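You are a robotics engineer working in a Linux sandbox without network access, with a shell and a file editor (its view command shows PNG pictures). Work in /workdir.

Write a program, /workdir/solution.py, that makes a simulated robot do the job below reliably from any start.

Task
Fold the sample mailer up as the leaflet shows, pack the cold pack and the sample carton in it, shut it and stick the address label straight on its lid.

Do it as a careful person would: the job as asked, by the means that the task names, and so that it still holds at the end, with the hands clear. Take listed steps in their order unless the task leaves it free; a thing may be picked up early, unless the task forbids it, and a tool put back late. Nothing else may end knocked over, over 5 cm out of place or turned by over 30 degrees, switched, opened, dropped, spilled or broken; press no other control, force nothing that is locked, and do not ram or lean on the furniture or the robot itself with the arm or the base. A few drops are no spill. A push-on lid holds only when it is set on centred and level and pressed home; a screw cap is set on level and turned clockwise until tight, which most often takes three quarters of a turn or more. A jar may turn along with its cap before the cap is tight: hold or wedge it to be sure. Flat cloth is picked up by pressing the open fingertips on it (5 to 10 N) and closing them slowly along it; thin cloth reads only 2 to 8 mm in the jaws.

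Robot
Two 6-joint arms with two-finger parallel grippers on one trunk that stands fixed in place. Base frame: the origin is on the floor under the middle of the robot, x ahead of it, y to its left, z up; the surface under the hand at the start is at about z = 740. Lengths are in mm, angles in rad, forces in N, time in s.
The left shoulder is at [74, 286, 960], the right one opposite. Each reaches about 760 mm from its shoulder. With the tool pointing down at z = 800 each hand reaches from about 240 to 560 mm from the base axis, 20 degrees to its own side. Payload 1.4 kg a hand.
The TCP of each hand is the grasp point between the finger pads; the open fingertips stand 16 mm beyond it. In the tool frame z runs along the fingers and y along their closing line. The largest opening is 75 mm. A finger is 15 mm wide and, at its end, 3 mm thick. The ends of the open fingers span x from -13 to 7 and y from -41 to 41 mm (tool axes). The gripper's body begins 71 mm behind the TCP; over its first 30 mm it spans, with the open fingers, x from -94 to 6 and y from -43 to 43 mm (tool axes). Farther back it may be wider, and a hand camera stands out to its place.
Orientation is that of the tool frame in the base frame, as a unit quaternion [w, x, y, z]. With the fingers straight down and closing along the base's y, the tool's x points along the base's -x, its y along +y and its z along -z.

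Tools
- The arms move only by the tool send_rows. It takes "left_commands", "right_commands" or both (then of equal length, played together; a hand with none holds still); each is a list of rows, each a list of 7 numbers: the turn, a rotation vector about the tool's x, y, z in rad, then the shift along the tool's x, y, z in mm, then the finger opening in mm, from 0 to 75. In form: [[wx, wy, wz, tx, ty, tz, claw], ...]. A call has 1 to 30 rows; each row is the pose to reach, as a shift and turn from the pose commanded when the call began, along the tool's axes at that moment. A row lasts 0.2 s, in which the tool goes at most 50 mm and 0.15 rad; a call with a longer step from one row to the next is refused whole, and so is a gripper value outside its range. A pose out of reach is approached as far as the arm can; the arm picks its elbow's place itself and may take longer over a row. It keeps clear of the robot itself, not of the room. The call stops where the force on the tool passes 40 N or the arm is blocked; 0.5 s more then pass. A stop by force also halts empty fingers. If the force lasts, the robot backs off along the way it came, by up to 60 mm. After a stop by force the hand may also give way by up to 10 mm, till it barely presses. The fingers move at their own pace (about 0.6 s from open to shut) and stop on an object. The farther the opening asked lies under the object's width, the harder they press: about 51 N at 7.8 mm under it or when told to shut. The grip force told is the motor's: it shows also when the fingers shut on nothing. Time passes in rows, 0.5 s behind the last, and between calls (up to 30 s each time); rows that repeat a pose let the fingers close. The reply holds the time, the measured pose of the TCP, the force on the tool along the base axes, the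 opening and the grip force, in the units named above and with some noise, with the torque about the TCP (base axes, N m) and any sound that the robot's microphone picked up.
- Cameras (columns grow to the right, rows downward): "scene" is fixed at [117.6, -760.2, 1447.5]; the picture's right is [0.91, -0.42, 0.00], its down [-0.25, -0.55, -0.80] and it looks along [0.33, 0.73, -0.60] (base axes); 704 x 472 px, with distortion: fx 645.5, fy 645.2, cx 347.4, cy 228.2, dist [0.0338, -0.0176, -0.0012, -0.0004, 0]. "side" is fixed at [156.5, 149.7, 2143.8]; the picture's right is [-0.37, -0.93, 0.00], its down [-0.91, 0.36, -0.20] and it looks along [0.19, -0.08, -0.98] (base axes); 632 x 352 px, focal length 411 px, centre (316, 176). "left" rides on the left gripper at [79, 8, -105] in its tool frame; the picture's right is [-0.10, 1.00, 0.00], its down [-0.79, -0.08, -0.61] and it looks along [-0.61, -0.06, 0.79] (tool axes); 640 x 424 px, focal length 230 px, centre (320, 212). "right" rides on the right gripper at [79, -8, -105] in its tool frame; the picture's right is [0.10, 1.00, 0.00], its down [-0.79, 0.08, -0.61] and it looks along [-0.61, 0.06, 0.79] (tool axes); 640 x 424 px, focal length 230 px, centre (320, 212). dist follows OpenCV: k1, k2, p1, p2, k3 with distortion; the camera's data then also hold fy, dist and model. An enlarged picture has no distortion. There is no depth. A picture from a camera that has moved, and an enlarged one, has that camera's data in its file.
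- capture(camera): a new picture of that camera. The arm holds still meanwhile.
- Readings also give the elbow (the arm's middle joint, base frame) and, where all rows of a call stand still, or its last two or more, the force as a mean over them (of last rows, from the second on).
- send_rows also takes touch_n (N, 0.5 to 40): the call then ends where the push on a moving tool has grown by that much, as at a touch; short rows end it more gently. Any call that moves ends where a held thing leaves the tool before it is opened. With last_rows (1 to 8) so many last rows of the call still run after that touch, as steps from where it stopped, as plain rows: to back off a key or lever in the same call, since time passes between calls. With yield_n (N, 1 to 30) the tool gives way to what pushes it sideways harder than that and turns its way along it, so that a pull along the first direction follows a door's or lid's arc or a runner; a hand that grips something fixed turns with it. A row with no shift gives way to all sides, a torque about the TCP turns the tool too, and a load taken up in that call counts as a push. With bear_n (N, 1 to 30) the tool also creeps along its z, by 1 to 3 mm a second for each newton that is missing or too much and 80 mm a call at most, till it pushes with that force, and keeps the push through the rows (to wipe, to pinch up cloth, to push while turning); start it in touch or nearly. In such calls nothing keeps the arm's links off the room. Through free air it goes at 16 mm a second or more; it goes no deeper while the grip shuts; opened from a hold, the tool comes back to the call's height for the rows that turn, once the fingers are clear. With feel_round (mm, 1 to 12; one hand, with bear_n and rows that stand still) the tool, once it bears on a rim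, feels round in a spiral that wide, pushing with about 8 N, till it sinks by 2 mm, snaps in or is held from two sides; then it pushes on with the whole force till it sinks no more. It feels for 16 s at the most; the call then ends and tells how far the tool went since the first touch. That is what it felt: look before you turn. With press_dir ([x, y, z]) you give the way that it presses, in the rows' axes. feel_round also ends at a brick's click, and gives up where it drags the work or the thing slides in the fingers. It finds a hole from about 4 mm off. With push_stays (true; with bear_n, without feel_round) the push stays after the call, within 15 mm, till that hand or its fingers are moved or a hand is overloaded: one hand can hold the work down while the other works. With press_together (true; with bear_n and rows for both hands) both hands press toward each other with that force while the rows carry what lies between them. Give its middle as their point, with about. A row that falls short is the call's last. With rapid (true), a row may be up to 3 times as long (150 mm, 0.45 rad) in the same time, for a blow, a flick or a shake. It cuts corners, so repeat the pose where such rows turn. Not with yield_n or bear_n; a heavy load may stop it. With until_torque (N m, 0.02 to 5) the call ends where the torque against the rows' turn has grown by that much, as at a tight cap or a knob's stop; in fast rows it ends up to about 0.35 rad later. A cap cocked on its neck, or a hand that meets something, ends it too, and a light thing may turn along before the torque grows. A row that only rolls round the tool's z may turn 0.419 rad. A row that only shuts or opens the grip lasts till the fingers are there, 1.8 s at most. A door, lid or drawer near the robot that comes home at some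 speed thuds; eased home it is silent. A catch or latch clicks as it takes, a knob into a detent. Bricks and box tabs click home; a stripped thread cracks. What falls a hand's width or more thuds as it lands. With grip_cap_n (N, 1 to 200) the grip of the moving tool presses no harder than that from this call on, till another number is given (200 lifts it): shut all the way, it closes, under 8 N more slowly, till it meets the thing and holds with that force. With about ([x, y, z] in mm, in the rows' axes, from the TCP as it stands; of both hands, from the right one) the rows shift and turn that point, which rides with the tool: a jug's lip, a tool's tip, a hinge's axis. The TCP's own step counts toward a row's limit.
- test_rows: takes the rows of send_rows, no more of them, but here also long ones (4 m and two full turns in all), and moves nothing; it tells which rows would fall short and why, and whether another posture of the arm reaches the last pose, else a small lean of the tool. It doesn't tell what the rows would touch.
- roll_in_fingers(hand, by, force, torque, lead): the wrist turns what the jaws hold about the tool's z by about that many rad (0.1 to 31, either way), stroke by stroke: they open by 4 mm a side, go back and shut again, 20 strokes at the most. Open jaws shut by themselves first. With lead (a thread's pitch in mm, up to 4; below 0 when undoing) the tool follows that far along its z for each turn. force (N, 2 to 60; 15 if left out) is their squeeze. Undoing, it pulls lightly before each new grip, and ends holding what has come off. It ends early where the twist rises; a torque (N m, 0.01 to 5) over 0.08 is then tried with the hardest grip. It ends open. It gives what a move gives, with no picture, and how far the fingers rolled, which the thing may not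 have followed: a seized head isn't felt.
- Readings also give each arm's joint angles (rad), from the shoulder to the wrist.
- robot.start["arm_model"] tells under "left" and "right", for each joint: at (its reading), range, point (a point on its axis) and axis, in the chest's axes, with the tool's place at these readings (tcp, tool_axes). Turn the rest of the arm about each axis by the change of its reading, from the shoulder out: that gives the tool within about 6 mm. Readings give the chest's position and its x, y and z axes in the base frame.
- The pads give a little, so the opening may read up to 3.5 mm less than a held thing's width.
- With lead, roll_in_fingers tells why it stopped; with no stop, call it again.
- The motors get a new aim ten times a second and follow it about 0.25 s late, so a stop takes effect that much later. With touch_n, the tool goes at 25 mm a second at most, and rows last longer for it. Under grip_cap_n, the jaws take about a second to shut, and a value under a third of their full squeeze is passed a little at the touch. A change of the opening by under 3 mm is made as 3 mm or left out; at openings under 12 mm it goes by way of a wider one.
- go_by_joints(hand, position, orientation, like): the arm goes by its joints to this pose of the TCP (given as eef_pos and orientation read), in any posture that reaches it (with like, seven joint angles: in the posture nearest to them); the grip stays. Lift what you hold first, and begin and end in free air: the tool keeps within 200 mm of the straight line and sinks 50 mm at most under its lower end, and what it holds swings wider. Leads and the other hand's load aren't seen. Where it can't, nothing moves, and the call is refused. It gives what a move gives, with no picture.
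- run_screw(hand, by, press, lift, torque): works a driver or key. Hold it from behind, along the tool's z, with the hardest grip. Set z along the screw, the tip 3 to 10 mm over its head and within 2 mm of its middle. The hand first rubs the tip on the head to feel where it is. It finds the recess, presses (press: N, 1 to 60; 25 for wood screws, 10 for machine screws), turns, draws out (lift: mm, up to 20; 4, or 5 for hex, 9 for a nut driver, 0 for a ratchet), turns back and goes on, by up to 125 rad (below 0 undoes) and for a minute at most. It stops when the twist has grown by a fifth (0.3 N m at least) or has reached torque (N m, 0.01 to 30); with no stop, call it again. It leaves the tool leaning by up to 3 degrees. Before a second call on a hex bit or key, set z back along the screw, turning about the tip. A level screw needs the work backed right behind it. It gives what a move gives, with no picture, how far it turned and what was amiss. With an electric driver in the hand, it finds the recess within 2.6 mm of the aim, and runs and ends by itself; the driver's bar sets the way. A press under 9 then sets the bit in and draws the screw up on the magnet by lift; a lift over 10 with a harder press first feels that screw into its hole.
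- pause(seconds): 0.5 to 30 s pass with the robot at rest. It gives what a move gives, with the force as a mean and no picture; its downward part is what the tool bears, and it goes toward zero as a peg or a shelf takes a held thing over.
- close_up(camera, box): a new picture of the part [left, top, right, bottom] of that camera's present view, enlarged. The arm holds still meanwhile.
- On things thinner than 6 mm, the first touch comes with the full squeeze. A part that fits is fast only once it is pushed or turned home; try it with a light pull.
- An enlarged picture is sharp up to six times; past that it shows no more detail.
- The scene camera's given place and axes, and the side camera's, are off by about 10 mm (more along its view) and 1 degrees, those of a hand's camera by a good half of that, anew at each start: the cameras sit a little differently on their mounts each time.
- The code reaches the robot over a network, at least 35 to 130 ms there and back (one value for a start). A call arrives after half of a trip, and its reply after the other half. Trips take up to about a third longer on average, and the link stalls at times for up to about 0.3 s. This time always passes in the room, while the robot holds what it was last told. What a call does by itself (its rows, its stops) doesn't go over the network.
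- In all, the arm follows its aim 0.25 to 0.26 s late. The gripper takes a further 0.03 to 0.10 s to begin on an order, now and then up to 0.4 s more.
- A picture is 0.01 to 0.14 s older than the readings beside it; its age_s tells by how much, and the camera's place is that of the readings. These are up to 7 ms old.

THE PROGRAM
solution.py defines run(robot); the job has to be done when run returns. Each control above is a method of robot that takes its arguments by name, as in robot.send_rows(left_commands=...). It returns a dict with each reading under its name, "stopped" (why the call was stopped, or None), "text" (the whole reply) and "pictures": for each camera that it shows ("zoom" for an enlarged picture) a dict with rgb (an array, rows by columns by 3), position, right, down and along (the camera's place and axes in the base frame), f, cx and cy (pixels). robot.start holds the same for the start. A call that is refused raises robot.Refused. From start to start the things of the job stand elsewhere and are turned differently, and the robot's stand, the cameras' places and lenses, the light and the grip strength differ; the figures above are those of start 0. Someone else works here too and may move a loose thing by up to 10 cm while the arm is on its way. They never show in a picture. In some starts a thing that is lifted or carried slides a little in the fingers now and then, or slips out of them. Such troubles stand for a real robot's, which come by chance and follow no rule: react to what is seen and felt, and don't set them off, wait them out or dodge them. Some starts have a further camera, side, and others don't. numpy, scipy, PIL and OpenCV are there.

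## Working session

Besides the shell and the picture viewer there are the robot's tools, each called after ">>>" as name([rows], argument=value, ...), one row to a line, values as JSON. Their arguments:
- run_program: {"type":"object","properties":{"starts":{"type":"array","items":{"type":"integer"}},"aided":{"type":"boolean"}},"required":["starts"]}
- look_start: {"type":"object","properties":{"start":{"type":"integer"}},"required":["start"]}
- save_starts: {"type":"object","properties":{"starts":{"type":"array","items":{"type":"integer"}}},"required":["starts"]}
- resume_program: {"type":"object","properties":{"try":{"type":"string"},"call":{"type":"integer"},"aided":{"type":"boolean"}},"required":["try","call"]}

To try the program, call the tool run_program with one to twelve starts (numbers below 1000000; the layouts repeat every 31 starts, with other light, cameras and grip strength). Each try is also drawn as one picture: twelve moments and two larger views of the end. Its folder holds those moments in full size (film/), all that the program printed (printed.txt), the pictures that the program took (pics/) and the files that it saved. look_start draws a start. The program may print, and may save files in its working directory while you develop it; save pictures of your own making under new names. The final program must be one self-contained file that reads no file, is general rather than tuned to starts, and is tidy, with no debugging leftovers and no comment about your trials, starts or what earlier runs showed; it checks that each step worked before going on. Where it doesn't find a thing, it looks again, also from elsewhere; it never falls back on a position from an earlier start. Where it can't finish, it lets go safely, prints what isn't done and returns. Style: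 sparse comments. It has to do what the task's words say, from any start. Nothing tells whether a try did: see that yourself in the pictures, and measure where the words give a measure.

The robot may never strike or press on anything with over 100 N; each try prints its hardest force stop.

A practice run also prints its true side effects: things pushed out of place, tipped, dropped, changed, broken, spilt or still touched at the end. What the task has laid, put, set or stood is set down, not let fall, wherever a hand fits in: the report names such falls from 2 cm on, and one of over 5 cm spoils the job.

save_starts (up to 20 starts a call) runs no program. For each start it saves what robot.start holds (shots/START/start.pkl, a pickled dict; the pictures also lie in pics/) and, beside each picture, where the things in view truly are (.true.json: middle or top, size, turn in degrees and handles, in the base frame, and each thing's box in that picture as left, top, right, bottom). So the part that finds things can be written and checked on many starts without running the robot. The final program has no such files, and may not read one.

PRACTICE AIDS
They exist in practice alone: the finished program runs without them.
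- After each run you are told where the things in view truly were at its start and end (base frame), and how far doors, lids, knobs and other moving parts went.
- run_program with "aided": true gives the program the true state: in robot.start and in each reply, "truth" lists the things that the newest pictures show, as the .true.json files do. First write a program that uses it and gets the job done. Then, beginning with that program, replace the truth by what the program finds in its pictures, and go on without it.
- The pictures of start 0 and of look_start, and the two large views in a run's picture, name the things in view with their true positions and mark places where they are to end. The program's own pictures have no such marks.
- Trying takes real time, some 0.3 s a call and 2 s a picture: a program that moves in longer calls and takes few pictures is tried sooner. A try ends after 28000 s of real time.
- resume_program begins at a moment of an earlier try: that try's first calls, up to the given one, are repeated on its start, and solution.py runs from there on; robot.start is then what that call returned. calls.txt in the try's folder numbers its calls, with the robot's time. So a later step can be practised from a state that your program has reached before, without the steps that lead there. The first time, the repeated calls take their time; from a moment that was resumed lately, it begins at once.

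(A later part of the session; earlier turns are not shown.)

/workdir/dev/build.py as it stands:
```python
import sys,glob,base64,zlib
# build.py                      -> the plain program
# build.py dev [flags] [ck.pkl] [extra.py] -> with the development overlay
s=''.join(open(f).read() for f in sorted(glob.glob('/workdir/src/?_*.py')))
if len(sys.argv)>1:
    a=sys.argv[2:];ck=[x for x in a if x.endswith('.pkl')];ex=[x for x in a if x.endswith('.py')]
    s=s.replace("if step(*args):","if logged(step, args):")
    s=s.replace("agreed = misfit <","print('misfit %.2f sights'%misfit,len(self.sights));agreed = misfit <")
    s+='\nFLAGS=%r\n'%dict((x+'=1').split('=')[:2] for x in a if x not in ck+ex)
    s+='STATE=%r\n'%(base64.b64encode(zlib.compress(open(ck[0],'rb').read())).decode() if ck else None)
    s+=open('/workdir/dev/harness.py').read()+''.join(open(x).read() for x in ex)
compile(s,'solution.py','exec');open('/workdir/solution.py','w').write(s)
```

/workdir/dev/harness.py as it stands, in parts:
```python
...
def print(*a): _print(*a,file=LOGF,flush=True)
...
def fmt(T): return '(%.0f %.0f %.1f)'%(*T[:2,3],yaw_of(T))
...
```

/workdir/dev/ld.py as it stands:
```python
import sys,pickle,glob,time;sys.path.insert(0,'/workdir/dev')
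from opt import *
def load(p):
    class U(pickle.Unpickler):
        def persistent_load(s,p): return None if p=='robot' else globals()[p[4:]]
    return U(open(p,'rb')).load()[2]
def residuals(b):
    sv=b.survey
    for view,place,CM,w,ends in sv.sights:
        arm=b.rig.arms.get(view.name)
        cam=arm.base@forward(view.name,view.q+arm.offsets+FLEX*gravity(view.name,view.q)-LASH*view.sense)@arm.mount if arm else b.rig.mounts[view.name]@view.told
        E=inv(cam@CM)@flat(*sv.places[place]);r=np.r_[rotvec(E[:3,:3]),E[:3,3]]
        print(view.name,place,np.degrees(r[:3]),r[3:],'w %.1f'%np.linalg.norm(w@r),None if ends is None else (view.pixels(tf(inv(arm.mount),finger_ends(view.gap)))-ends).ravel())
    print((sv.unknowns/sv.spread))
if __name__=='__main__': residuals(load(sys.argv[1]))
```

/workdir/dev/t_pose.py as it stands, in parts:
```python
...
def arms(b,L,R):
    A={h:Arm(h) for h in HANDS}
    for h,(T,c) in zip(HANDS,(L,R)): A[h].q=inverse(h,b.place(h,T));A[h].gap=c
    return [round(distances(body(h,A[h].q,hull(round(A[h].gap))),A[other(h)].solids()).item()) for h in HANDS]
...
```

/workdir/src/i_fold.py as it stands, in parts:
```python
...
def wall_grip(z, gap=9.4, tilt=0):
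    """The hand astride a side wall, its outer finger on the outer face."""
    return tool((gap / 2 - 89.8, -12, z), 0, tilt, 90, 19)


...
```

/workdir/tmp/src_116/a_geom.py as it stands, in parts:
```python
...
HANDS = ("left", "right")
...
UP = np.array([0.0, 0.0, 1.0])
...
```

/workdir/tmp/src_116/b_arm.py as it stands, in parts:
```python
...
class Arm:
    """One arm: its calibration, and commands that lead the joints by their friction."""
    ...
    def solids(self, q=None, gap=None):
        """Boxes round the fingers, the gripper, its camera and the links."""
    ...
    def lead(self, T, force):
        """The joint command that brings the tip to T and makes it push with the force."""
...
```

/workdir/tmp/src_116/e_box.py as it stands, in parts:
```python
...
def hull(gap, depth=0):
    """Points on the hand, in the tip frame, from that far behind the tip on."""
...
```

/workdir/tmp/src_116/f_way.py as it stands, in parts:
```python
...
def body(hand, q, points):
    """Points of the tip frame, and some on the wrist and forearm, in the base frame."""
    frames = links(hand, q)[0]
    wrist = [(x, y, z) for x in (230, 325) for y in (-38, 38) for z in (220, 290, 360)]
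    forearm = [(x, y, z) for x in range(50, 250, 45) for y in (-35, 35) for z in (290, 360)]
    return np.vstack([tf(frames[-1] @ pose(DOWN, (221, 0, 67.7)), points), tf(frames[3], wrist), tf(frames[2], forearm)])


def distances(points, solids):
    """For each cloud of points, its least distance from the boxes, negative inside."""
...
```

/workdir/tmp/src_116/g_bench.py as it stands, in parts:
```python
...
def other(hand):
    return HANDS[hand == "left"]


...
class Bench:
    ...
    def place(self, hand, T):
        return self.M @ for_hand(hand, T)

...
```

```bash
cd /workdir && python dev/build.py >/dev/null; cat dev/opt.py | head -20; cat > dev/t_gap.py <<'E'
import sys,re,glob;sys.path.insert(0,'/workdir/dev')
from ld import *
def arm(h,q):
    a=Arm(h);a.q=q;a.gap=0;a.error=lambda *x:0;return a
def dist(p):
    o=[]
    for h in HANDS:
        P=body(h,p[h],hull(0));S=arm(other(h),p[other(h)]).solids()
        d=np.array([distances(P[:,None],[s]) for s in S]);i,j=np.unravel_index(d.argmin(),d.shape);o.append((round(d.min()),h[0],int(i),int(j)-len(hull(0))))
    return min(o)
for r in sorted(glob.glob('/workdir/runs/120_*')+glob.glob('/workdir/runs/116_*')+glob.glob('/workdir/runs/111_start24')):
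    try: b=load(r+'/ck_6.pkl')
    except Exception as e: continue
    b.M=b.sites[3];o=[]
    for T in (wall_grip(28,44,6),wall_grip(18,44),wall_grip(18,44,5),wall_grip(18),wall_grip(6)):
        q={'left':b.rig.arms['left'].lead(b.place('left',wall_grip(2)),-12*UP),'right':b.rig.arms['right'].lead(b.place('right',T),-2*UP)}
        o.append(dist(q))
    print(r[-13:],fmt(b.M) if 'fmt' in globals() else b.M[:2,3].round(),o)
E
python dev/t_gap.py
```

```text
import glob,itertools,numpy as np
exec(''.join(open(f).read() for f in sorted(glob.glob('/workdir/src/?_*.py'))))
np.set_printoptions(precision=1,suppress=True,linewidth=200)
BALL=np.vstack([np.eye(3),-np.eye(3),[(a,b,c) for a in(-1,1) for b in(-1,1) for c in(-1,1)]]);BALL=BALL/np.linalg.norm(BALL,axis=1)[:,None]
PLACES=((380,0),(405,0),(380,80),(405,80))
def cloud(h,q,claw,depth=45):
    H=hull(claw);pts=links(h,q)[1]
    return np.vstack([tf(forward(h,q),H[H[:,2]<-depth])]+[p+38*BALL for p in(pts[3],pts[4],.7*pts[3]+.3*pts[2])])
def poly_dist(Q,poly):
    A=poly;B=np.roll(poly,-1,0);d=B-A;t=np.clip(((Q[:,None]-A)*d).sum(-1)/(d*d).sum(-1),0,1)
    dist=np.linalg.norm(Q[:,None]-A-t[...,None]*d,axis=-1).min(1)
    cr=((A[:,1]>Q[:,None,1])!=(B[:,1]>Q[:,None,1]))&(Q[:,None,0]<d[:,0]*(Q[:,None,1]-A[:,1])/(d[:,1]+1e-12)+A[:,0])
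    return np.where(cr.sum(1)%2,0,dist)
def dense(gap):
    P=[(x,s*(gap/2+t),-d) for d in range(0,88,6) for s in(-1,1) for t in(0,3+.2*d) for x in np.linspace(7,-13-.75*max(0,d-25),2+d//12)]
    P+=[(x,y,z) for x in np.linspace(-94,6,11) for y in np.linspace(-48,48,9) for z in(-87,-102,-117) if z==-87 or abs(y)==48 or x in(-94,6)]
    H=hull(gap);return np.vstack([P,H[H[:,2]<-118],H[-8:]])
def panels(T,angles,gap=0,skip=(),depth=25):
    H=dense(gap);P=tf(T,H[H[:,2]<-depth]);out={}
    for p in PANELS:
s/111_start24 [388. 110.] [(39, 'r', 9, 9), (18, 'r', 9, 9), (41, 'r', 9, 9), (39, 'r', 9, 9), (41, 'r', 9, 9)]
/116_start112 [395.  70.] [(45, 'r', 9, 9), (23, 'r', 9, 9), (47, 'r', 9, 9), (45, 'r', 9, 9), (47, 'r', 9, 9)]
/116_start117 [388. 110.] [(40, 'r', 9, 9), (20, 'r', 9, 9), (42, 'r', 9, 9), (40, 'r', 9, 9), (42, 'r', 9, 9)]
/116_start118 [388.  90.] [(49, 'r', 9, 9), (27, 'r', 9, 9), (49, 'r', 9, 9), (47, 'r', 9, 9), (51, 'r', 9, 9)]
/116_start122 [395.  50.] [(49, 'r', 9, 9), (26, 'r', 9, 9), (51, 'r', 9, 9), (49, 'r', 9, 9), (50, 'r', 9, 9)]
/116_start123 [395. 110.] [(45, 'r', 9, 9), (23, 'r', 9, 9), (44, 'l', 9, 7), (42, 'r', 9, 9), (48, 'r', 9, 9)]
/116_start128 [425.  20.] [(53, 'r', 9, 9), (24, 'r', 9, 9), (50, 'l', 9, 7), (49, 'r', 9, 9), (49, 'r', 9, 9)]
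/116_start132 [388. 120.] [(44, 'r', 9, 9), (22, 'r', 9, 9), (43, 'r', 9, 9), (41, 'r', 9, 9), (46, 'r', 9, 9)]
/116_start144 [402.  80.] [(61, 'r', 9, 9), (39, 'r', 9, 9), (63, 'r', 9, 9), (63, 'r', 9, 9), (64, 'r', 9, 9)]
/116_start149 [395.  90.] [(49, 'r', 9, 9), (28, 'r', 9, 9), (51, 'l', 9, 7), (49, 'r', 9, 9), (52, 'r', 9, 9)]
/116_start180 [395.  90.] [(47, 'r', 9, 9), (26, 'r', 9, 9), (48, 'r', 9, 9), (46, 'r', 9, 9), (50, 'r', 9, 9)]
s/116_start40 [418. -80.] [(57, 'l', 6, 6), (33, 'r', 9, 9), (50, 'l', 6, 6), (58, 'r', 9, 9), (56, 'r', 9, 9)]
s/116_start48 [388. -10.] [(65, 'r', 9, 9), (36, 'r', 9, 9), (59, 'l', 6, 6), (61, 'r', 9, 9), (61, 'r', 9, 9)]
/120_start145 [402. 170.] [(46, 'r', 9, 9), (25, 'r', 9, 9), (45, 'r', 9, 9), (45, 'r', 9, 9), (49, 'r', 9, 9)]
/120_start146 [395.  70.] [(40, 'r', 9, 9), (18, 'r', 9, 9), (43, 'r', 9, 9), (41, 'r', 9, 9), (41, 'r', 9, 9)]
/120_start147 [388. 120.] [(50, 'r', 9, 9), (30, 'r', 9, 9), (49, 'r', 9, 9), (49, 'r', 9, 9), (53, 'r', 9, 9)]
/120_start148 [388. 110.] [(38, 'r', 9, 9), (17, 'r', 9, 9), (40, 'r', 9, 9), (38, 'r', 9, 9), (40, 'l', 9, 6)]
/120_start149 [395.  90.] [(49, 'r', 9, 9), (27, 'r', 9, 9), (49, 'r', 9, 9), (47, 'r', 9, 9), (51, 'r', 9, 9)]
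/120_start150 [440.  40.] [(56, 'r', 9, 9), (27, 'r', 9, 9), (54, 'l', 9, 7), (51, 'r', 9, 9), (53, 'r', 9, 9)]
/120_start151 [395. 140.] [(55, 'r', 9, 9), (35, 'r', 9, 9), (54, 'r', 9, 9), (54, 'r', 9, 9), (57, 'r', 9, 9)]
/120_start152 [388.  80.] [(35, 'r', 9, 9), (15, 'r', 9, 9), (35, 'l', 9, 7), (33, 'r', 9, 9), (36, 'r', 9, 9)]
/120_start155 [432.  80.] [(42, 'r', 9, 9), (20, 'r', 9, 9), (46, 'r', 9, 9), (44, 'r', 9, 9), (43, 'r', 9, 9)]
/120_start156 [410.  40.] [(57, 'r', 9, 9), (27, 'r', 9, 9), (54, 'l', 9, 7), (52, 'r', 9, 9), (54, 'r', 9, 9)]
/120_start157 [425. 130.] [(53, 'r', 9, 9), (32, 'r', 9, 9), (51, 'l', 9, 7), (51, 'r', 9, 9), (54, 'r', 9, 9)]
/120_start158 [432.  40.] [(48, 'r', 9, 9), (20, 'r', 9, 9), (46, 'l', 6, 6), (44, 'r', 9, 9), (43, 'r', 9, 9)]
```

```bash
cd /workdir && for r in 110_start132 110_start135 110_start16 110_start21 116_start117 120_start150 103_start65 111_start15 111_start21 120_start147 116_start118; do echo "== $r"; grep -B3 -A3 'force on the tool passed' runs/$r/log.txt | sed -E 's/  +/ /g; s/\[ /[/g' | cut -c1-150; done; grep -h -i 'force' runs/120_start148/printed.txt | head
```

```text
== 110_start132
 m492 lookout r [-101 -7 215] lag [-5 0 0] F [0 0 0] g60 dq [-1 19 -15 -14 -19 -18] 
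 look 496 shove le ri sc si share 0.76 moved (2.0 -1.9 -1.0) err (-0.2 -0.6 0.0) | FW90 BW89 LFE90 LBE90 LO90 LT80 LI100 | off 0.4s
 m497 move_on l [-86 -14 3] lag [-2 1 0] F [0 0 -12] g8 dq [3 57 44 20 -1 -6] 
!! stop in roll_sides<run stopped in row 5 (left hand): the force on the tool passed its limit at 40 N (the readings are from after the 
 m499 roll_sides l [-92 -14 4] lag [0 0 0] F [0 0 0] g30 dq [0 0 0 0 0 0] 
 m501 lookout l [-101 -7 215] lag [-1 -2 0] F [0 0 0] g60 dq [-3 15 -21 -17 -13 -16] 
 look 505 roll_sides le ri sc si share 0.84 moved (-3.7 -0.2 -1.4) err (0.1 -0.6 -0.2) | LFE90 LO90 LT79 LI100 RO90 RT93 RI86 | off 1.0s
== 110_start135
 m525 lookout r [-101 -7 215] lag [0 3 0] F [0 0 0] g60 dq [6 26 -31 -12 -14 -9] 
 look 529 shove le ri sc si share 0.76 moved (-0.1 -1.4 -0.9) err (0.0 0.7 -0.3) | FW89 BW89 LFE90 LBE90 LO90 LT80 LI100 | off 0.3s
 m530 move_on l [-84 -17 3] lag [0 1 0] F [0 0 -12] g8 dq [11 66 37 10 5 -6] 
!! stop in roll_sides<run stopped in row 5 (left hand): the force on the tool passed its limit at 40 N (the readings are from after the 
 m532 roll_sides l [-89 -16 3] lag [0 0 0] F [0 0 0] g21 dq [0 0 0 0 0 0] 
 m534 lookout l [-101 -7 215] lag [-1 -2 2] F [0 0 0] g60 dq [-6 19 -32 -6 -16 -17] 
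 look 538 roll_sides le ri sc si share 0.83 moved (0.3 0.1 -0.7) err (0.0 0.8 -0.1) | LFE90 LO90 LT80 LI99 RO90 RT93 RI86 | off 1.1s
== 110_start16
 m491 lookout r [-101 -7 215] lag [-5 0 -2] F [0 0 0] g60 dq [2 30 -31 -6 -10 -16] 
 look 495 shove le ri sc si share 0.77 moved (-0.2 -2.9 -1.0) err (-0.9 -0.2 -0.3) | FW90 BW89 LFE90 LBE90 LO90 LT81 LI99 | off 0.3s
 m496 move_on l [-84 -19 3] lag [-1 1 -1] F [0 0 -12] g9 dq [-3 65 39 7 -11 -2] 
!! stop in roll_sides<run stopped in row 5 (left hand): the force on the tool passed its limit at 40 N (the readings are from after the 
 m498 roll_sides l [-86 -18 4] lag [0 0 0] F [0 0 0] g18 dq [0 0 0 0 0 0] 
 m500 lookout l [-101 -7 215] lag [-2 -2 0] F [0 0 0] g60 dq [-8 12 -21 -13 -18 -18] 
 look 504 roll_sides le ri sc si share 0.86 moved (-1.6 0.8 -1.1) err (-0.1 0.1 -0.1) | LFE90 LO90 LT81 LI98 RO90 RT81 RI99 | off 1.0s
== 110_start21
 m558 lookout r [-91 -32 215] lag [-6 1 0] F [0 0 0] g60 dq [-5 35 -41 5 -15 -18] 
 look 562 shove le ri sc si share 0.76 moved (-0.7 -3.0 0.5) err (1.1 -0.0 0.3) | FW90 BW87 LFE90 LBE90 LO90 LT81 LI100 | off 0.3s
 m563 move_on l [-84 -15 3] lag [1 4 0] F [0 0 -12] g8 dq [6 65 40 15 -4 13] 
!! stop in roll_sides<run stopped in row 5 (left hand): the force on the tool passed its limit at 40 N (the readings are from after the 
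 m565 roll_sides l [-93 -19 3] lag [0 0 0] F [0 0 0] g30 dq [0 0 0 0 0 0] 
 m567 lookout l [-101 -7 215] lag [-1 -1 2] F [0 0 0] g60 dq [-2 10 -24 -11 -13 -15] 
 look 571 roll_sides le ri sc si share 0.83 moved (-2.2 -0.6 -1.6) err (0.2 -0.5 -0.2) | LO90 LT80 LI99 RFE90 RO90 RT70 RI109 | off RT+20 RI-19 1.1s
== 116_start117
 m531 lookout r [-101 -7 215] lag [-7 -2 1] F [0 0 0] g60 dq [0 17 -15 -11 -15 -18] 
 look 535 shove le ri sc si share 0.82 moved (1.0 -2.0 0.2) err (-0.6 -0.8 -0.1) | FW90 BW89 LFE90 LBE90 LO90 LT81 LI99 | off 0.3s
 m536 move_on l [-85 -15 1] lag [0 4 -1] F [0 0 -12] g8 dq [-9 72 37 28 11 6] 
!! stop in roll_sides<run stopped in row 5 (left hand): the force on the tool passed its limit at 40 N (the readings are from after the 
 m538 roll_sides l [-93 -15 3] lag [0 0 0] F [0 0 0] g30 dq [0 0 0 0 0 0] 
 m540 lookout l [-101 -7 215] lag [-1 0 3] F [0 0 0] g60 dq [-5 13 -27 -7 -15 -17] 
 look 544 roll_sides le ri sc si share 0.88 moved (-3.8 1.5 -1.1) err (-0.3 0.6 -0.4) | LFE90 LO90 LT81 LI98 RO90 RT81 RI98 | off 1.2s
== 120_start150
 m549 lookout r [-91 -33 215] lag [-6 1 1] F [0 0 0] g60 dq [-2 23 -24 -15 -11 -15] 
 look 553 shove le ri sc si share 0.82 moved (-2.4 0.2 0.1) err (-0.8 -0.6 -0.0) | FW90 BW89 LFE90 LBE90 LO90 LT81 LI99 | off 0.3s
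 m554 move_on l [-84 -14 1] lag [1 1 -1] F [0 0 -12] g8 dq [-5 75 45 9 13 13] 
!! stop in roll_sides<run stopped in row 5 (left hand): the force on the tool passed its limit at 40 N (the readings are from after the 
 m556 roll_sides l [-91 -14 3] lag [0 0 0] F [0 0 0] g29 dq [0 0 0 0 0 0] 
 m558 lookout l [-101 -7 215] lag [-1 -2 4] F [0 0 0] g60 dq [-1 13 -29 -5 -14 -13] 
 look 562 roll_sides le ri sc si share 0.86 moved (0.8 1.0 -0.5) err (0.3 0.1 -0.0) | LFE90 LO90 LT81 LI98 RFE90 RT82 RI98 | off 0.9s
== 103_start65
 m472 roll_side r [-85 -12 18] lag [1 -2 -1] F [0 0 0] g8 dq [1 -31 12 -16 -9 -13] 
> seat_tabs 472 right
 m473 seat_tabs r [-85 -12 18] lag [1 -3 -1] F [0 0 0] g9 dq [1 -26 0 0 -9 -7] 
!! stop in seat_tabs<roll_side stopped in row 7 (right hand): the force on the tool passed its limit at 40 N (the readings are from after the
 [475] seat_tabs ['heard: click, click'] click, click
 m475 seat_tabs r [-86 -10 8] lag [0 0 0] F [0 0 -14] g9 dq [0 0 0 0 0 0] 
 m476 seat_tabs r [-86 -10 8] lag [1 0 0] F [0 0 -10] g8 dq [-5 83 43 -3 -32 -15] 
== 111_start15
 look 295 lies_still le sc si share 0.84 moved (-0.2 -0.8 -0.1) err (0.1 -0.4 -0.0) | FW36 BW88 LBE-8 | off 1.6s
 m296 take_front l [-42 -96 17] lag [0 -2 -1] F [0 0 0] g50 dq [10 9 -10 -34 15 17] 
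!! stop in take_front<raise_walls stopped in row 4 (left hand): the held thing left the tool; the commanded pose is now the measured one
!! stop in recover<take_front stopped in row 4 (left hand): the force on the tool passed its limit at 40 N (the readings are from after the 
 m300 take_front l [-36 -84 33] lag [0 0 0] F [0 0 -4] g18 dq [0 0 0 0 0 0] 
 m301 take_front l [-82 -92 92] lag [0 1 1] F [0 0 0] g38 dq [-8 -18 -20 25 -19 -16] 
 m303 lookout l [-101 -7 215] lag [-1 1 -2] F [0 0 0] g60 dq [-11 23 -19 21 9 9] 
== 111_start21
 m244 take_front l [-83 -102 74] lag [1 -1 1] F [0 0 0] g51 dq [14 -21 11 -14 -16 -10] 
 look 247 lies_still le sc si share 0.85 moved (-0.6 -0.4 -0.1) err (-0.1 0.5 0.2) | FW37 BW57 LBE11 | off 1.6s
 m248 take_front l [-42 -96 17] lag [-1 -2 0] F [0 0 0] g51 dq [7 10 -15 -20 14 17] 
!! stop in take_front<pull_to_site stopped in row 3 (left hand): the force on the tool passed its limit at 40 N (the readings are from after the 
 m250 take_front l [-36 -88 22] lag [0 0 0] F [0 0 -4] g28 dq [0 0 0 0 0 0] 
 m251 take_front l [-81 -96 81] lag [-2 -1 1] F [0 0 0] g38 dq [-12 -24 -19 26 -25 -27] 
 m253 lookout l [-101 -7 215] lag [-1 -1 -4] F [0 0 0] g60 dq [-7 22 -15 15 14 19] 
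== 120_start147
 m246 take_front l [-83 -102 73] lag [-2 -1 0] F [0 0 0] g50 dq [3 -21 19 -20 -19 -15] 
 look 249 lies_still le sc si share 0.81 moved (-1.2 0.3 -0.1) err (-0.3 0.2 0.1) | FW35 BW88 LBE-6 | off 1.5s
 m250 take_front l [-42 -96 17] lag [0 -1 -1] F [0 0 0] g50 dq [5 14 -20 -27 15 15] 
!! stop in take_front<raise_walls stopped in row 8 (left hand): the force on the tool passed its limit at 40 N (the readings are from after the 
 m252 take_front l [-35 -87 32] lag [0 0 0] F [0 0 -4] g17 dq [0 0 0 0 0 0] 
 m253 take_front l [-80 -94 91] lag [-2 -4 -2] F [0 0 0] g38 dq [-6 -11 -24 30 -26 -25] 
 m255 lookout l [-101 -7 215] lag [0 -2 0] F [0 0 0] g60 dq [-2 18 -26 23 14 20] 
== 116_start118
 m210 raise_back l [-66 120 24] lag [2 0 9] F [0 -1 2] g0 dq [4 -52 19 -10 -76 23] 
 m211 raise_back l [-66 106 45] lag [4 -3 12] F [0 -3 2] g0 dq [14 -48 21 -2 -128 38] 
 m212 raise_back l [-66 79 60] lag [8 2 13] F [0 -6 1] g0 dq [40 -37 22 15 -90 25] 
!! stop in raise_back<raise_walls stopped in row 4 (right hand): the force on the tool passed its limit at 40 N (the readings are from after the
 m214 raise_back l [-75 70 51] lag [0 0 0] F [2 -6 -1] g0 dq [0 0 0 0 0 0] 
 m215 raise_back l [-66 43 59] lag [3 6 11] F [2 -6 -2] g0 dq [35 -17 38 95 -35 -14] 
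 m216 raise_back l [-66 43 59] lag [3 5 12] F [2 -5 -2] g0 dq [32 -21 31 85 -34 -12] 
[466] stop in seat_tabs<roll_side stopped in row 4 (right hand): the force on the tool passed its limit at 85 N (the readings are from after the
```

```bash
cd /workdir && sed -n 1,75p src/e_box.py; grep -n -A16 '^def tool' src/*.py; for r in runs/11[016]_* runs/120_*; do grep -h -A2 'move_on l \[-8[0-9] ' $r/log.txt | grep -A2 move_on | tail -3 | sed -E 's/  +/ /g; s/\[ /[/g; s/ dq.*//; s/stopped in.*//' | head -2 | tr '\n' '|' | cut -c1-140; echo; done | sort -k5,5 | grep -v '^$' | head -90
```

```text
# ---------------------------------------------------------------- the mailer

def mirrored(points, s):
    return np.array([(s * x, y) for x, y in points], float)


def whole(half):
    return np.array(half + [(-x, y) for x, y in half[::-1]], float)


EAR = [(85, 62), (136, 62), (140.4, 65.8), (140.4, 103.5), (115.1, 117.4), (85, 119.4)]
WING = [(76.7, 123.5), (86, 125.3), (94, 128.7), (104, 135.7), (114.2, 146.2), (123.8, 159.3), (131.8, 172.4),
        (131.8, 210.2), (76.7, 230)]
OUTER, TOP = rectangle(88.2, 151.4, -60.3, 60.3), rectangle(151.4, 158.1, -56, 56)
INNER = [(158.1, -56), (220.1, -52.8), (220.1, 52.8), (158.1, 56)]

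# Each panel: its parent, a point of its crease, the way from the crease into it, its outline. All as they lie flat.
PANELS = {
    "floor": (None, (0, 0), (1, 0), rectangle(-88.2, 88.2, -59, 59)),
    "front": ("floor", (0, -59), (0, -1), whole([(86.3, -59), (86.3, -121.3)] + HALF[4:0:-1])),
    "back": ("floor", (0, 59), (0, 1), rectangle(-86.3, 86.3, 59, 122.2)),
    "lid": ("back", (0, 122.2), (0, 1), rectangle(-78, 78, 122.2, 236.8)),
    "tuck": ("lid", (0, 236.8), (0, 1), whole([(73, 236.8)] + HALF[-5:])),
}
for hand_name, sign in (("left", -1), ("right", 1)):
    PANELS.update({
        hand_name + " front ear": ("front", (85 * sign, 0), (sign, 0), mirrored(EAR, sign) * (1, -1)),
        hand_name + " back ear": ("back", (85 * sign, 0), (sign, 0), mirrored(EAR, sign)),
        hand_name + " outer": ("floor", (88.2 * sign, 0), (sign, 0), mirrored(OUTER, sign)),
        hand_name + " top": (hand_name + " outer", (151.4 * sign, 0), (sign, 0), mirrored(TOP, sign)),
        hand_name + " inner": (hand_name + " top", (158.1 * sign, 0), (sign, 0), mirrored(INNER, sign)),
        hand_name + " wing": ("lid", (76.7 * sign, 0), (sign, 0), mirrored(WING, sign)),
    })


def frame(panel, angles):
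    """Where a panel's flat coordinates go, in the mailer's frame, with the creases at these angles."""
    parent, (x, y), (dx, dy), _ = PANELS[panel]
    if parent is None:
        return np.eye(4)
    R, P = rot(np.radians(angles.get(panel, 0)) * vec(dy, -dx, 0)), vec(x, y, CARD / 2)
    return frame(parent, angles) @ pose(R, P - R @ P)


def spot(panel, angles, x, y, z=CARD / 2):
    return tf(frame(panel, angles), (x, y, z))


def tool(point, heading=90.0, tilt=0.0, roll=0.0, lean=0.0):
    """A tip pose in the mailer's frame, for the left hand.

    The fingers tilt so that they point toward heading, and lean to its left. With no roll the jaws close across that
    heading and the camera is underneath; roll turns the hand counterclockwise as seen from above.
    """
    return pose(rz(heading) @ ry(-tilt) @ rx(lean) @ rz(roll) @ DOWN, point)


def for_hand(hand, T):
    """The left hand's pose, or its mirror image for the right hand."""
    return T if hand == "left" else np.diag([-1.0, 1, 1, 1]) @ T @ np.diag([1.0, -1, 1, 1])


@functools.cache
def hull(gap, depth=0):
    """Points on the hand, in the tip frame, from that far behind the tip on."""
    points = [(x, s * (gap / 2 + thick), -d) for d in range(depth, 88, 8) for s in (-1, 1) for thick in (0, 3 + 0.2 * d)
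              for x in np.linspace(7, -7 - d, 2 + d // 18)]
    points += [(x, y, z) for x in np.linspace(-94, 6, 5) for y in np.linspace(-52, 52, 5) for z in (-87, -117)]
    points += [(35 * np.cos(a) - 44, 35 * np.sin(a), z) for a in np.arange(8) * np.pi / 4 for z in range(-130, -231, -25)]
    points += [(x, 0, -125) for x in (20, 40)] + [(79 + x, y, z - 121) for x in (-16, 16) for y in (-20, 20) for z in (-16, 12)]
    return np.array(points, float)
src/e_box.py:51:def tool(point, heading=90.0, tilt=0.0, roll=0.0, lean=0.0):
src/e_box.py-52-    """A tip pose in the mailer's frame, for the left hand.
src/e_box.py-53-
src/e_box.py-54-    The fingers tilt so that they point toward heading, and lean to its left. With no roll the jaws close across that
src/e_box.py-55-    heading and the camera is underneath; roll turns the hand counterclockwise as seen from above.
src/e_box.py-56-    """
src/e_box.py-57-    return pose(rz(heading) @ ry(-tilt) @ rx(lean) @ rz(roll) @ DOWN, point)
src/e_box.py-58-
src/e_box.py-59-
src/e_box.py-60-def for_hand(hand, T):
src/e_box.py-61-    """The left hand's pose, or its mirror image for the right hand."""
src/e_box.py-62-    return T if hand == "left" else np.diag([-1.0, 1, 1, 1]) @ T @ np.diag([1.0, -1, 1, 1])
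src/e_box.py-63-
src/e_box.py-64-
src/e_box.py-65-@functools.cache
src/e_box.py-66-def hull(gap, depth=0):
src/e_box.py-67-    """Points on the hand, in the tip frame, from that far behind the tip on."""
 m454 move_on l [-86 -10 4] lag [0 2 0] F [0 0 -12] g8| m455 roll_sides l [-86 -35 75] lag [0 -2 -3] F [0 0 0] g30|
 m440 move_on l [-83 -11 2] lag [2 2 -1] F [0 0 -12] g8| m441 roll_sides l [-83 -35 73] lag [-3 -2 -1] F [0 0 0] g30|
 m480 move_on l [-83 -11 2] lag [2 3 0] F [0 0 -12] g8| m481 roll_sides l [-83 -36 73] lag [0 1 0] F [0 0 0] g30|
 m496 move_on l [-85 -11 17] lag [1 1 0] F [0 0 -12] g9| m497 roll_sides l [-85 -35 88] lag [-3 -2 -2] F [0 0 0] g30|
 m507 move_on l [-85 -11 3] lag [1 4 0] F [0 0 -12] g8| m508 roll_sides l [-85 -35 74] lag [2 -3 1] F [0 0 0] g30|
 m524 move_on l [-84 -11 4] lag [1 3 1] F [0 0 -12] g8| m525 roll_sides l [-84 -36 75] lag [-2 -2 -2] F [0 0 0] g30|
 m409 move_on l [-84 -12 15] lag [1 1 0] F [0 0 -12] g8| m410 roll_sides l [-84 -37 86] lag [-5 -1 -2] F [0 0 0] g30|
 m428 move_on l [-84 -12 3] lag [1 2 0] F [0 0 -12] g8| m429 roll_sides l [-84 -37 74] lag [3 -1 0] F [0 0 0] g30|
 m476 move_on l [-85 -12 5] lag [0 2 0] F [0 0 -12] g8| m477 roll_sides l [-84 -36 76] lag [0 -1 -3] F [0 0 0] g30|
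 m479 move_on l [-83 -12 2] lag [1 2 -1] F [0 0 -12] g9| m480 roll_sides l [-83 -37 73] lag [-1 0 0] F [0 0 0] g31|
 m446 move_on l [-84 -13 4] lag [-1 1 0] F [0 0 -12] g8| m447 roll_sides l [-84 -37 75] lag [-3 -2 -3] F [0 0 0] g30|
 m458 move_on l [-85 -13 4] lag [0 2 0] F [0 0 -12] g8| m459 roll_sides l [-84 -38 75] lag [-2 -1 0] F [0 0 0] g30|
 m496 move_on l [-84 -13 2] lag [2 2 0] F [0 0 -12] g8| m497 roll_sides l [-84 -37 73] lag [0 -3 -3] F [0 0 0] g30|
 m557 move_on l [-82 -13 2] lag [3 2 -1] F [0 0 -12] g8| m558 roll_sides l [-81 -37 73] lag [-2 -3 -2] F [0 0 0] g30|
 m465 move_on l [-86 -14 4] lag [-1 1 -1] F [0 0 -12] g8| m466 roll_sides l [-86 -38 74] lag [0 -2 0] F [0 0 0] g30|
 m497 move_on l [-86 -14 3] lag [-2 1 0] F [0 0 -12] g8|!! stop in roll_sides<run |
 m514 move_on l [-84 -14 2] lag [1 2 0] F [0 0 -12] g8| m515 roll_sides l [-84 -39 73] lag [-2 -2 -2] F [0 0 0] g30|
 m554 move_on l [-84 -14 1] lag [1 1 -1] F [0 0 -12] g8|!! stop in roll_sides<run |
 m461 move_on l [-85 -15 4] lag [0 0 -1] F [0 0 -12] g9| m462 roll_sides l [-84 -40 74] lag [1 1 -1] F [0 0 0] g30|
 m488 move_on l [-84 -15 3] lag [0 1 0] F [0 0 -12] g8| m489 roll_sides l [-84 -39 74] lag [-3 -2 -3] F [0 0 0] g31|
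 m488 move_on l [-84 -15 4] lag [0 4 3] F [0 0 -12] g8| m489 roll_sides l [-84 -39 75] lag [-1 -1 -1] F [0 0 0] g30|
 m490 move_on l [-84 -15 4] lag [0 3 2] F [0 0 -12] g8| m491 roll_sides l [-85 -39 75] lag [-2 -5 -2] F [0 0 0] g30|
 m491 move_on l [-85 -15 1] lag [-1 2 -1] F [0 0 -12] g9| m492 roll_sides l [-85 -39 72] lag [-1 -1 -1] F [0 0 0] g31|
 m516 move_on l [-86 -15 1] lag [0 1 0] F [0 0 -12] g8| m517 roll_sides l [-86 -39 72] lag [0 4 0] F [0 0 0] g30|
 m520 move_on l [-85 -15 3] lag [1 3 0] F [0 0 -12] g8| m521 roll_sides l [-84 -39 74] lag [-1 -3 -3] F [0 0 0] g31|
 m536 move_on l [-85 -15 1] lag [0 4 -1] F [0 0 -12] g8|!! stop in roll_sides<run |
 m537 move_on l [-83 -15 1] lag [1 4 0] F [0 0 -12] g8| m538 roll_sides l [-83 -40 72] lag [-1 0 0] F [0 0 0] g30|
 m540 move_on l [-84 -15 3] lag [1 3 0] F [0 0 -12] g8| m541 roll_sides l [-84 -39 74] lag [-1 -6 -3] F [0 0 0] g31|
 m545 move_on l [-85 -15 4] lag [-2 1 0] F [0 0 -12] g8| m546 roll_sides l [-85 -40 75] lag [-1 0 1] F [0 0 0] g30|
 m563 move_on l [-84 -15 3] lag [1 4 0] F [0 0 -12] g8|!! stop in roll_sides<run |
 m435 move_on l [-86 -16 2] lag [0 1 0] F [0 0 -12] g8| m436 roll_sides l [-85 -41 73] lag [-1 2 1] F [0 0 0] g31|
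 m450 move_on l [-84 -16 2] lag [0 3 -1] F [0 0 -12] g9| m451 roll_sides l [-84 -41 73] lag [-3 -4 -2] F [0 0 0] g30|
 m489 move_on l [-84 -16 4] lag [1 3 0] F [0 0 -12] g8| m490 roll_sides l [-83 -40 74] lag [-3 -4 -4] F [0 0 0] g31|
 m495 move_on l [-82 -16 0] lag [1 1 -1] F [0 0 -12] g8| m496 roll_sides l [-82 -40 71] lag [0 -6 -3] F [0 0 0] g30|
 m498 move_on l [-85 -16 2] lag [0 1 0] F [0 0 -12] g8| m499 roll_sides l [-84 -41 73] lag [-5 -1 -2] F [0 0 0] g30|
 m499 move_on l [-83 -16 3] lag [1 2 0] F [0 0 -12] g8| m500 roll_sides l [-82 -41 74] lag [1 -4 -1] F [0 0 0] g31|
 m504 move_on l [-85 -16 2] lag [-1 1 0] F [0 0 -12] g8| m505 roll_sides l [-86 -41 73] lag [0 -3 0] F [0 0 0] g30|
 m559 move_on l [-87 -16 2] lag [-3 2 0] F [0 0 -12] g8| m560 roll_sides l [-87 -40 73] lag [-3 3 0] F [0 0 0] g30|
 m491 move_on l [-85 -17 2] lag [0 1 -1] F [0 0 -12] g8| m492 roll_sides l [-85 -41 73] lag [-2 -7 -3] F [0 0 0] g30|
 m530 move_on l [-84 -17 3] lag [0 1 0] F [0 0 -12] g8|!! stop in roll_sides<run |
 m535 move_on l [-85 -17 1] lag [0 0 -1] F [0 0 -12] g8| m536 roll_sides l [-85 -41 72] lag [0 0 0] F [0 0 0] g31|
 m469 move_on l [-85 -18 4] lag [-1 0 0] F [0 0 -12] g9| m470 roll_sides l [-84 -42 75] lag [0 -2 -2] F [0 0 0] g30|
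 m516 move_on l [-84 -18 3] lag [1 -1 -1] F [0 0 -12] g8| m517 roll_sides l [-84 -42 74] lag [0 -2 -1] F [0 0 0] g30|
 m496 move_on l [-84 -19 3] lag [-1 1 -1] F [0 0 -12] g9|!! stop in roll_sides<run |
 m486 move_on l [-85 -20 1] lag [1 1 0] F [0 0 -12] g8| m487 roll_sides l [-84 -44 72] lag [3 -3 1] F [0 0 0] g31|
 m481 move_on l [-83 -7 4] lag [4 6 1] F [0 0 -12] g8| m482 roll_sides l [-83 -31 75] lag [-3 -3 -2] F [0 0 0] g30|
 m447 move_on l [-86 -8 18] lag [-1 0 -1] F [0 0 -12] g8|> roll_side_right 447|
 m474 move_on l [-82 -9 3] lag [4 3 0] F [0 0 -12] g8| m475 roll_sides l [-82 -34 74] lag [-2 -3 -2] F [0 0 0] g30|
```

```bash
cd /workdir && sed -n '1,/^def stand_back/p' src/i_fold.py; grep -h -A1 'take_front l \[-4[0-9] -9' runs/11[016]_*/log.txt runs/120_*/log.txt | sed -E 's/  +/ /g; s/\[ /[/g; s/ dq.*//; s/stopped in row/row/' | cut -c1-110 | head -60
```

```text
# ---------------------------------------------------------------- folding

LIFTED = "left back ear"
BLANK_HOLD = tool((-40, 80, CARD), 42, 31)
FLOOR_HOLD = tool((-58, -25, CARD), 20, 40, -30)


def ear_grip(front=0.0, back=0.0):
    """The left hand's grip on the back ear, with the creases before it at these angles."""
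    angles = {LIFTED: np.interp(front, (20, 60), (32, 21)), "back": back}
    return hinged(-59, front) @ frame(LIFTED, angles) @ tool((-99, 92, CARD / 2), -5, 90, 90)


def lift_ear(b):
    """Walks the ear up by its edge, so that a finger fits under it."""
    def edge(angle, out, up=0):
        return raised(tool(spot(LIFTED, {LIFTED: angle}, -140.4 - out, 84, 0), 0, 8, 90), up)

    def inward(angle):
        return 6 * frame(LIFTED, {LIFTED: angle})[:3, 0]

    down = -2.5 * UP
    b.approach("left", 0, edge(0, 16, 50), to(edge(0, 16, 15), 20), to(edge(0, 16, -1), 5), to(force=down))
    b.do("left", [to(edge(0, 2, -1), 4, down + (2.5, 0, 0)), to(force=down + (4.5, 0, 0)), to(force=inward(0) + down / 2, hold=1),
                  to(force=inward(0)), *[to(edge(k, 2), 3, inward(k)) for k in (9, 18, 27, 36, 45)],
                  to(edge(45, 8), 8), to(edge(45, 22), 10), to(edge(22, 28, 20), 20)], braced=True)
    b.bent(LIFTED, 24)


@insisting("the back ear could not be gripped", 4)
def take_ear(b, hand="left"):
    if b.angles[LIFTED] < 12:
        if not b.held():
            b.hold("right", BLANK_HOLD, 18)
        lift_ear(b)
        b.look([hand], LIFTED)
    grip = ear_grip()
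    wide = shift(*12 * grip[:3, 1] * np.sign(grip[2, 1])) @ grip
    b.approach("left", 34, shift(-62, 0, 25) @ wide, to(shift(-58, 0, 0) @ wide, 10), to(wide, 8))
    b.do("left", [to(grip, 4, claw=0, hold=3)])
    if b.pinches("left"):
        b.angles[LIFTED] = 32
        b.lift_off("right")
        return True
    b.let_go("left", 34, 60)
    b.look(["left"], LIFTED)
    return False


@insisting("the front wall does not stay up")
def crease_front(b):
    """Holds the front wall down and swings the rest of the blank up about its crease."""
    def lifted(k):
        return ear_grip(front=k), rx(k), (b.moment("front", k) + 40 * np.cos(np.radians(k))) / 151 * UP

    if not b.pinches("left"):
        b.let_go("left", 34, 60)
        take_ear(b)
    b.hold("right", tool((-20, -88, CARD), 30, 32, -30), 12)
    b.sweep("left", [[lifted(k) for k in ks] for ks in ((10, 20, 30), (40, 50, 60), (70, 78))], 12)
    b.bent("front", 78)
    b.do("left", [to(ear_grip(front=k), 15) for k in (68, 58, 48, 38)])
    held = b.goal("right")
    b.do("right", b.eased("right") + [to(hinged(-59, -15) @ backed(held, 20), 8), to(raised(backed(held, 60), 30), 20)])
    b.do("left", [to(ear_grip(front=k), 12) for k in (28, 18, 8, 0)])
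    b.look(["right"], "front")
    return b.angles["front"] > 22


@insisting("the back wall does not lift")
def lever_back(b):
    """Levers the back wall up by its ear, so that a finger fits under it."""
    def levered(k):
        return ear_grip(back=k), rx(k), 0.8 * b.moment("back", k) / 34 * UP

    if not b.pinches("left"):
        take_ear(b)
    b.hold("right", FLOOR_HOLD, 18)
    b.sweep("left", [[levered(15), levered(30)], [levered(44)]], 3)
    b.bent("back", 44)
    rest = ear_grip(back=b.angles["back"])
    b.do("left", [to(rest, 4), to(claw=24, hold=2), to(backed(rest, 50), 10)], braced=True)
    b.angles[LIFTED] = 17
    b.look(["left"], "back", LIFTED)
    return b.angles["back"] > 10


def back_push(b, angle, drag=None):
    """The stage of a sweep that has the back wall at this angle."""
    y, slope = np.interp(angle, (55, 114), (122, 118)), np.interp(angle, (35, 48, 90, 114, 158), (24, 19, 19, 25, 37))
    drag = np.interp(angle, (45, 80, 124, 140, 158), (0, 0.3, 0.35, 0.3, 0.15)) if drag is None else drag
    force = (b.moment("back", angle) + 35 * np.cos(np.radians(angle)) + 56 * max(0, angle - 135)) / (y - 59)
    return against("back" if y < 122 else "lid", {"back": angle}, -66, y, 5, 90 - slope, 90), rx(angle), force * vec(0, -drag, 1)


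def behind_back(b, angle):
    return shift(0, 15, 0) @ back_push(b, angle - 4)[0]


def aside(T, distance, height=0):
    """The pushing finger drawn out to the side, with the hand swung round toward the front."""
    return shift(-distance, 0, height) @ about(T[:3, 3], rz(distance / 5)) @ T


def release_back(b, angle):
    """Lets the back wall spring back from this angle."""
    b.bent("back", angle + 2)
    clear = behind_back(b, b.angles["back"] - 6)
    easing = [back_push(b, k, 0.2) for k in np.arange(angle - 13, b.angles["back"], -14)]
    b.do("left", [to(T, 10, R @ push) for T, R, push in easing]
         + [to(clear, 8), to(aside(clear, 110), 20), to(aside(clear, 130, 60), 30)], braced=True)
    b.lift_off("right", 70)
    b.look(HANDS, "back", "lid", "left back ear", "right back ear")


@insisting("the back wall does not come up")
def raise_back(b):
    """Slips a finger under the back wall and bends that over until the lid nears the holding hand."""
    def under(x, z):
        return tool((x, 122, z), 5, 63, 90)

    if not b.rig.arms["right"].force.any():
        b.hold("right", FLOOR_HOLD, 18)
    mouth = under(-115, 4)
    b.approach("left", 0, aside(mouth, 60, 26), to(aside(mouth, 35), 10), to(mouth, 8))
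    b.do("left", [to(under(-85, 4), 6, (1, 0, 0.3)), to(under(-64, 7), 5, (1.5, 0, 1))])
    b.sweep("left", [[back_push(b, k) for k in ks] for ks in ((35,), (45, 55), (68, 80), (92, 104), (114,), (114,))])
    release_back(b, 114)
    return b.angles["back"] > 42


@insisting("the back wall does not stay up")
def crease_back(b):
    """Bends the back wall on and keeps it there until it takes a set, with the mailer held beside the lid's way."""
    fetch(b, 18)
    rest = min(75, b.angles["back"])
    start = behind_back(b, rest)
    b.hold("right", tool((-184, 0, CARD), 45, 18, 45), 25)
    b.approach("left", 0, aside(start, 110), to(start, 12))
    strokes = (rest + 5, (rest + 90) / 2, 85), (100, 112), (124, 134), (142, 147), (151,), (151,)
    b.sweep("left", [[back_push(b, k) for k in ks] for ks in strokes])
    b.rig.wait(30)
    b.bent("back", 168)
    release_back(b, 151)
    return b.angles["back"] > 78


def front_grip(angle, slant=0.0):
    """The grip on the front wall at this angle, or the hand astride it while it leans out farther by the slant."""
    height = min(33, 62 * np.cos(np.radians(slant)) - 20)
    out = 62 * np.sin(np.radians(slant)) + height * np.tan(np.radians(slant))
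    return hinged(-59, 90 - angle) @ tool((-42, -59 - out / 2, height), 0, 36)


@insisting("the front wall could not be gripped")
def take_front(b, hand):
    """Grips the front wall, stands it upright and holds the mailer down by it."""
    angle = max(84, b.angles["front"])
    slant = min(60, angle - b.angles["front"])
    around = front_grip(angle, slant)
    b.approach(hand, 38 + slant / 4, backed(around, 70), to(backed(around, 35), 15), to(around, 8))
    righting = [to(front_grip(angle, k), 4, claw=5 + k / 2, hold=1) for k in np.arange(slant, 15, -11)]
    if b.do(hand, righting + [to(front_grip(angle), 4, -4 * UP, claw=0, hold=4)]) and b.pinches(hand):
        b.do(hand, [to(front_grip(90.5), 4, -6 * UP, hold=2)])
        b.angles["front"] = 90
        return True
    b.let_go(hand, 38)
    b.look([hand], "front")
    return False


def pull_to_site(b):
    def room_for(hand):
        return min(ease(hand, [M @ for_hand(hand, front_grip(86))], b.room.solids() + mailer_solids(M, b.angles), hull(38, 72))
                   for M in (b.M, b.sites[b.stage]))

    front, hand = b.angles["front"], best((room_for(hand) + 0.1 * SIDE[hand], hand) for hand in HANDS)[1]
    take_front(b, hand)
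    b.shove(hand, 6)
    b.do(hand, [to(front_grip(max(80, front)), 4, -3 * UP)])
    b.let_go(hand, 38)
    b.angles["front"] = front
    b.look(HANDS, "front")


def fetch(b, within):
    """Brings an open mailer that no hand holds to its site, if it lies farther off than this."""
    if not b.fetching and b.angles["lid"] < 45 and b.off_site(within):
        b.fetching = True
        try:
            push_to_site(b) if b.angles["front"] < 15 else pull_to_site(b)
        finally:
            b.fetching = False


def raise_walls(b):
    b.hold("right", BLANK_HOLD, 18)
    b.look(["left"])
    lift_ear(b)
    take_ear(b)
    b.move_on("left", take_ear, 0)
    crease_front(b)
    lever_back(b)
    raise_back(b)
    b.next_stage()
    crease_back(b)
    take_front(b, "left")
    b.look(["right"], "front")


@insisting("an ear does not stay in")
def fold_ear(b, hand, wall):
    """Presses an ear flat against its wall, twice, so that it springs back to a right angle."""
    ear, model = f"{hand} {wall} ear", f"left {wall} ear"
    end = 172 if wall == "back" else 166

    def pushed(k, share=1.0):
        angles = {**b.angles, model: k}
        if wall == "back":
            y, attitude = np.interp(k, (90, 140), (72, 66)), (np.interp(k, (0, 90, 165), (0, 30, 45)), 55, 75)
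        else:
            y, attitude = -76, (np.interp(k, (0, 90, 165), (-10, 15, 6)), 45, 85)
        push = share * b.moment(ear, k) / 42 * vec(0.2, 0, 1)
        return against(model, angles, -127, y, *attitude), frame(model, angles)[:3, :3], push

    start = pushed(np.clip(b.angles[ear] - 18, -30, -22))[0]
    start[2, 3] = max(start[2, 3], 6)
    b.approach(hand, 0, raised(backed(start, 60), 30), to(backed(start, 40), 20), to(start, 10))
    strokes = (0, 20, 40), (60, 80, 100), (120, 140), (155, end), (end, 145, 130, 145, 160, end), (end,)
    b.sweep(hand, [[pushed(k) for k in ks] for ks in strokes], 8)
    back = [pushed(*stage) for stage in ((145, 0.4), (120, 0.2), (95, 0), (70, 0))]
    b.do(hand, [to(T, 12, R @ push) for T, R, push in back] + [to(raised(backed(back[-1][0], 50), 30), 20)], braced=True)
    b.bent(ear, end - 4)
    if wall == "back":
        b.angles["back"] = min(b.angles["back"], 70)
    b.look([hand], ear)
    return b.angles[ear] > 78


def stand_back(b, hand):
 m316 take_front l [-42 -96 16] lag [1 0 0] F [0 0 0] g51
 m317 take_front l [-42 -62 33] lag [-9 3 -6] F [0 0 -4] g4
--
 m307 take_front l [-42 -96 17] lag [-1 -2 -1] F [0 0 0] g50
 m308 take_front l [-42 -62 33] lag [-9 -5 -11] F [0 0 -4] g3
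--
 m276 take_front l [-42 -95 20] lag [-1 -1 -1] F [0 0 0] g49
!! stop in take_front<raise_walls row 5 (left hand): the held thing left the tool; the commanded pose is now t
--
 m321 take_front l [-42 -96 17] lag [-1 -2 -1] F [0 0 0] g50
 m322 take_front l [-42 -62 33] lag [-8 -3 -8] F [0 0 -4] g4
--
 m248 take_front l [-42 -96 18] lag [2 -1 0] F [0 0 0] g50
!! stop in take_front<raise_walls row 4 (left hand): the held thing left the tool; the commanded pose is now t
--
 m219 take_front l [-42 -96 18] lag [1 -1 0] F [0 0 0] g50
!! stop in take_front<pull_to_site row 4 (left hand): the held thing left the tool; the commanded pose is now 
--
 m294 take_front l [-42 -96 18] lag [0 -1 0] F [0 0 0] g50
 m295 take_front l [-42 -62 33] lag [-8 -5 -7] F [0 0 -4] g3
--
 m279 take_front l [-42 -96 17] lag [1 0 0] F [0 0 0] g50
 m280 take_front l [-42 -62 33] lag [-8 0 -6] F [0 0 -4] g3
--
 m220 take_front l [-42 -96 18] lag [1 -1 -1] F [0 0 0] g50
 m221 take_front l [-42 -62 33] lag [-8 -1 -6] F [0 0 -4] g3
--
 m218 take_front l [-42 -96 19] lag [1 1 0] F [0 0 0] g49
 m219 take_front l [-42 -62 33] lag [-6 1 -6] F [0 0 -4] g3
--
 m278 take_front l [-42 -90 29] lag [1 0 0] F [0 0 0] g47
 m279 take_front l [-42 -62 33] lag [-7 2 -7] F [0 0 -4] g3
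--
 m287 take_front l [-42 -96 16] lag [1 -1 1] F [0 0 0] g50
 m288 take_front l [-42 -62 33] lag [-9 -1 -6] F [0 0 -4] g3
--
 m281 take_front l [-42 -96 17] lag [-1 -2 -1] F [0 0 0] g51
!! stop in take_front<raise_walls row 4 (left hand): the held thing left the tool; the commanded pose is now t
--
 m291 take_front l [-42 -96 16] lag [0 -1 -1] F [0 0 0] g50
 m292 take_front l [-42 -62 33] lag [-10 0 -8] F [0 0 -4] g2
--
 m248 take_front l [-42 -96 18] lag [1 0 0] F [0 0 0] g50
 m249 take_front l [-42 -62 33] lag [-9 3 -6] F [0 0 -4] g3
--
 m252 take_front l [-42 -95 20] lag [-1 -2 -1] F [0 0 0] g49
 m253 take_front l [-42 -62 33] lag [-7 -6 -11] F [0 0 -4] g3
--
 m296 take_front l [-42 -96 17] lag [0 -2 -1] F [0 0 0] g50
!! stop in take_front<raise_walls row 4 (left hand): the held thing left the tool; the commanded pose is now t
--
 m311 take_front l [-42 -96 19] lag [-1 -2 -2] F [0 0 0] g50
 m312 take_front l [-42 -62 33] lag [-6 5 -5] F [0 0 -4] g7
--
 m232 take_front l [-42 -96 18] lag [0 -3 -1] F [0 0 0] g50
!! stop in take_front<raise_walls row 8 (left hand): the held thing left the tool; the commanded pose is now t
--
 m199 take_front l [-42 -96 18] lag [1 1 0] F [0 0 0] g50
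!! stop in take_front<pull_to_site row 6 (left hand): the held thing left the tool; the commanded pose is now 
--
```

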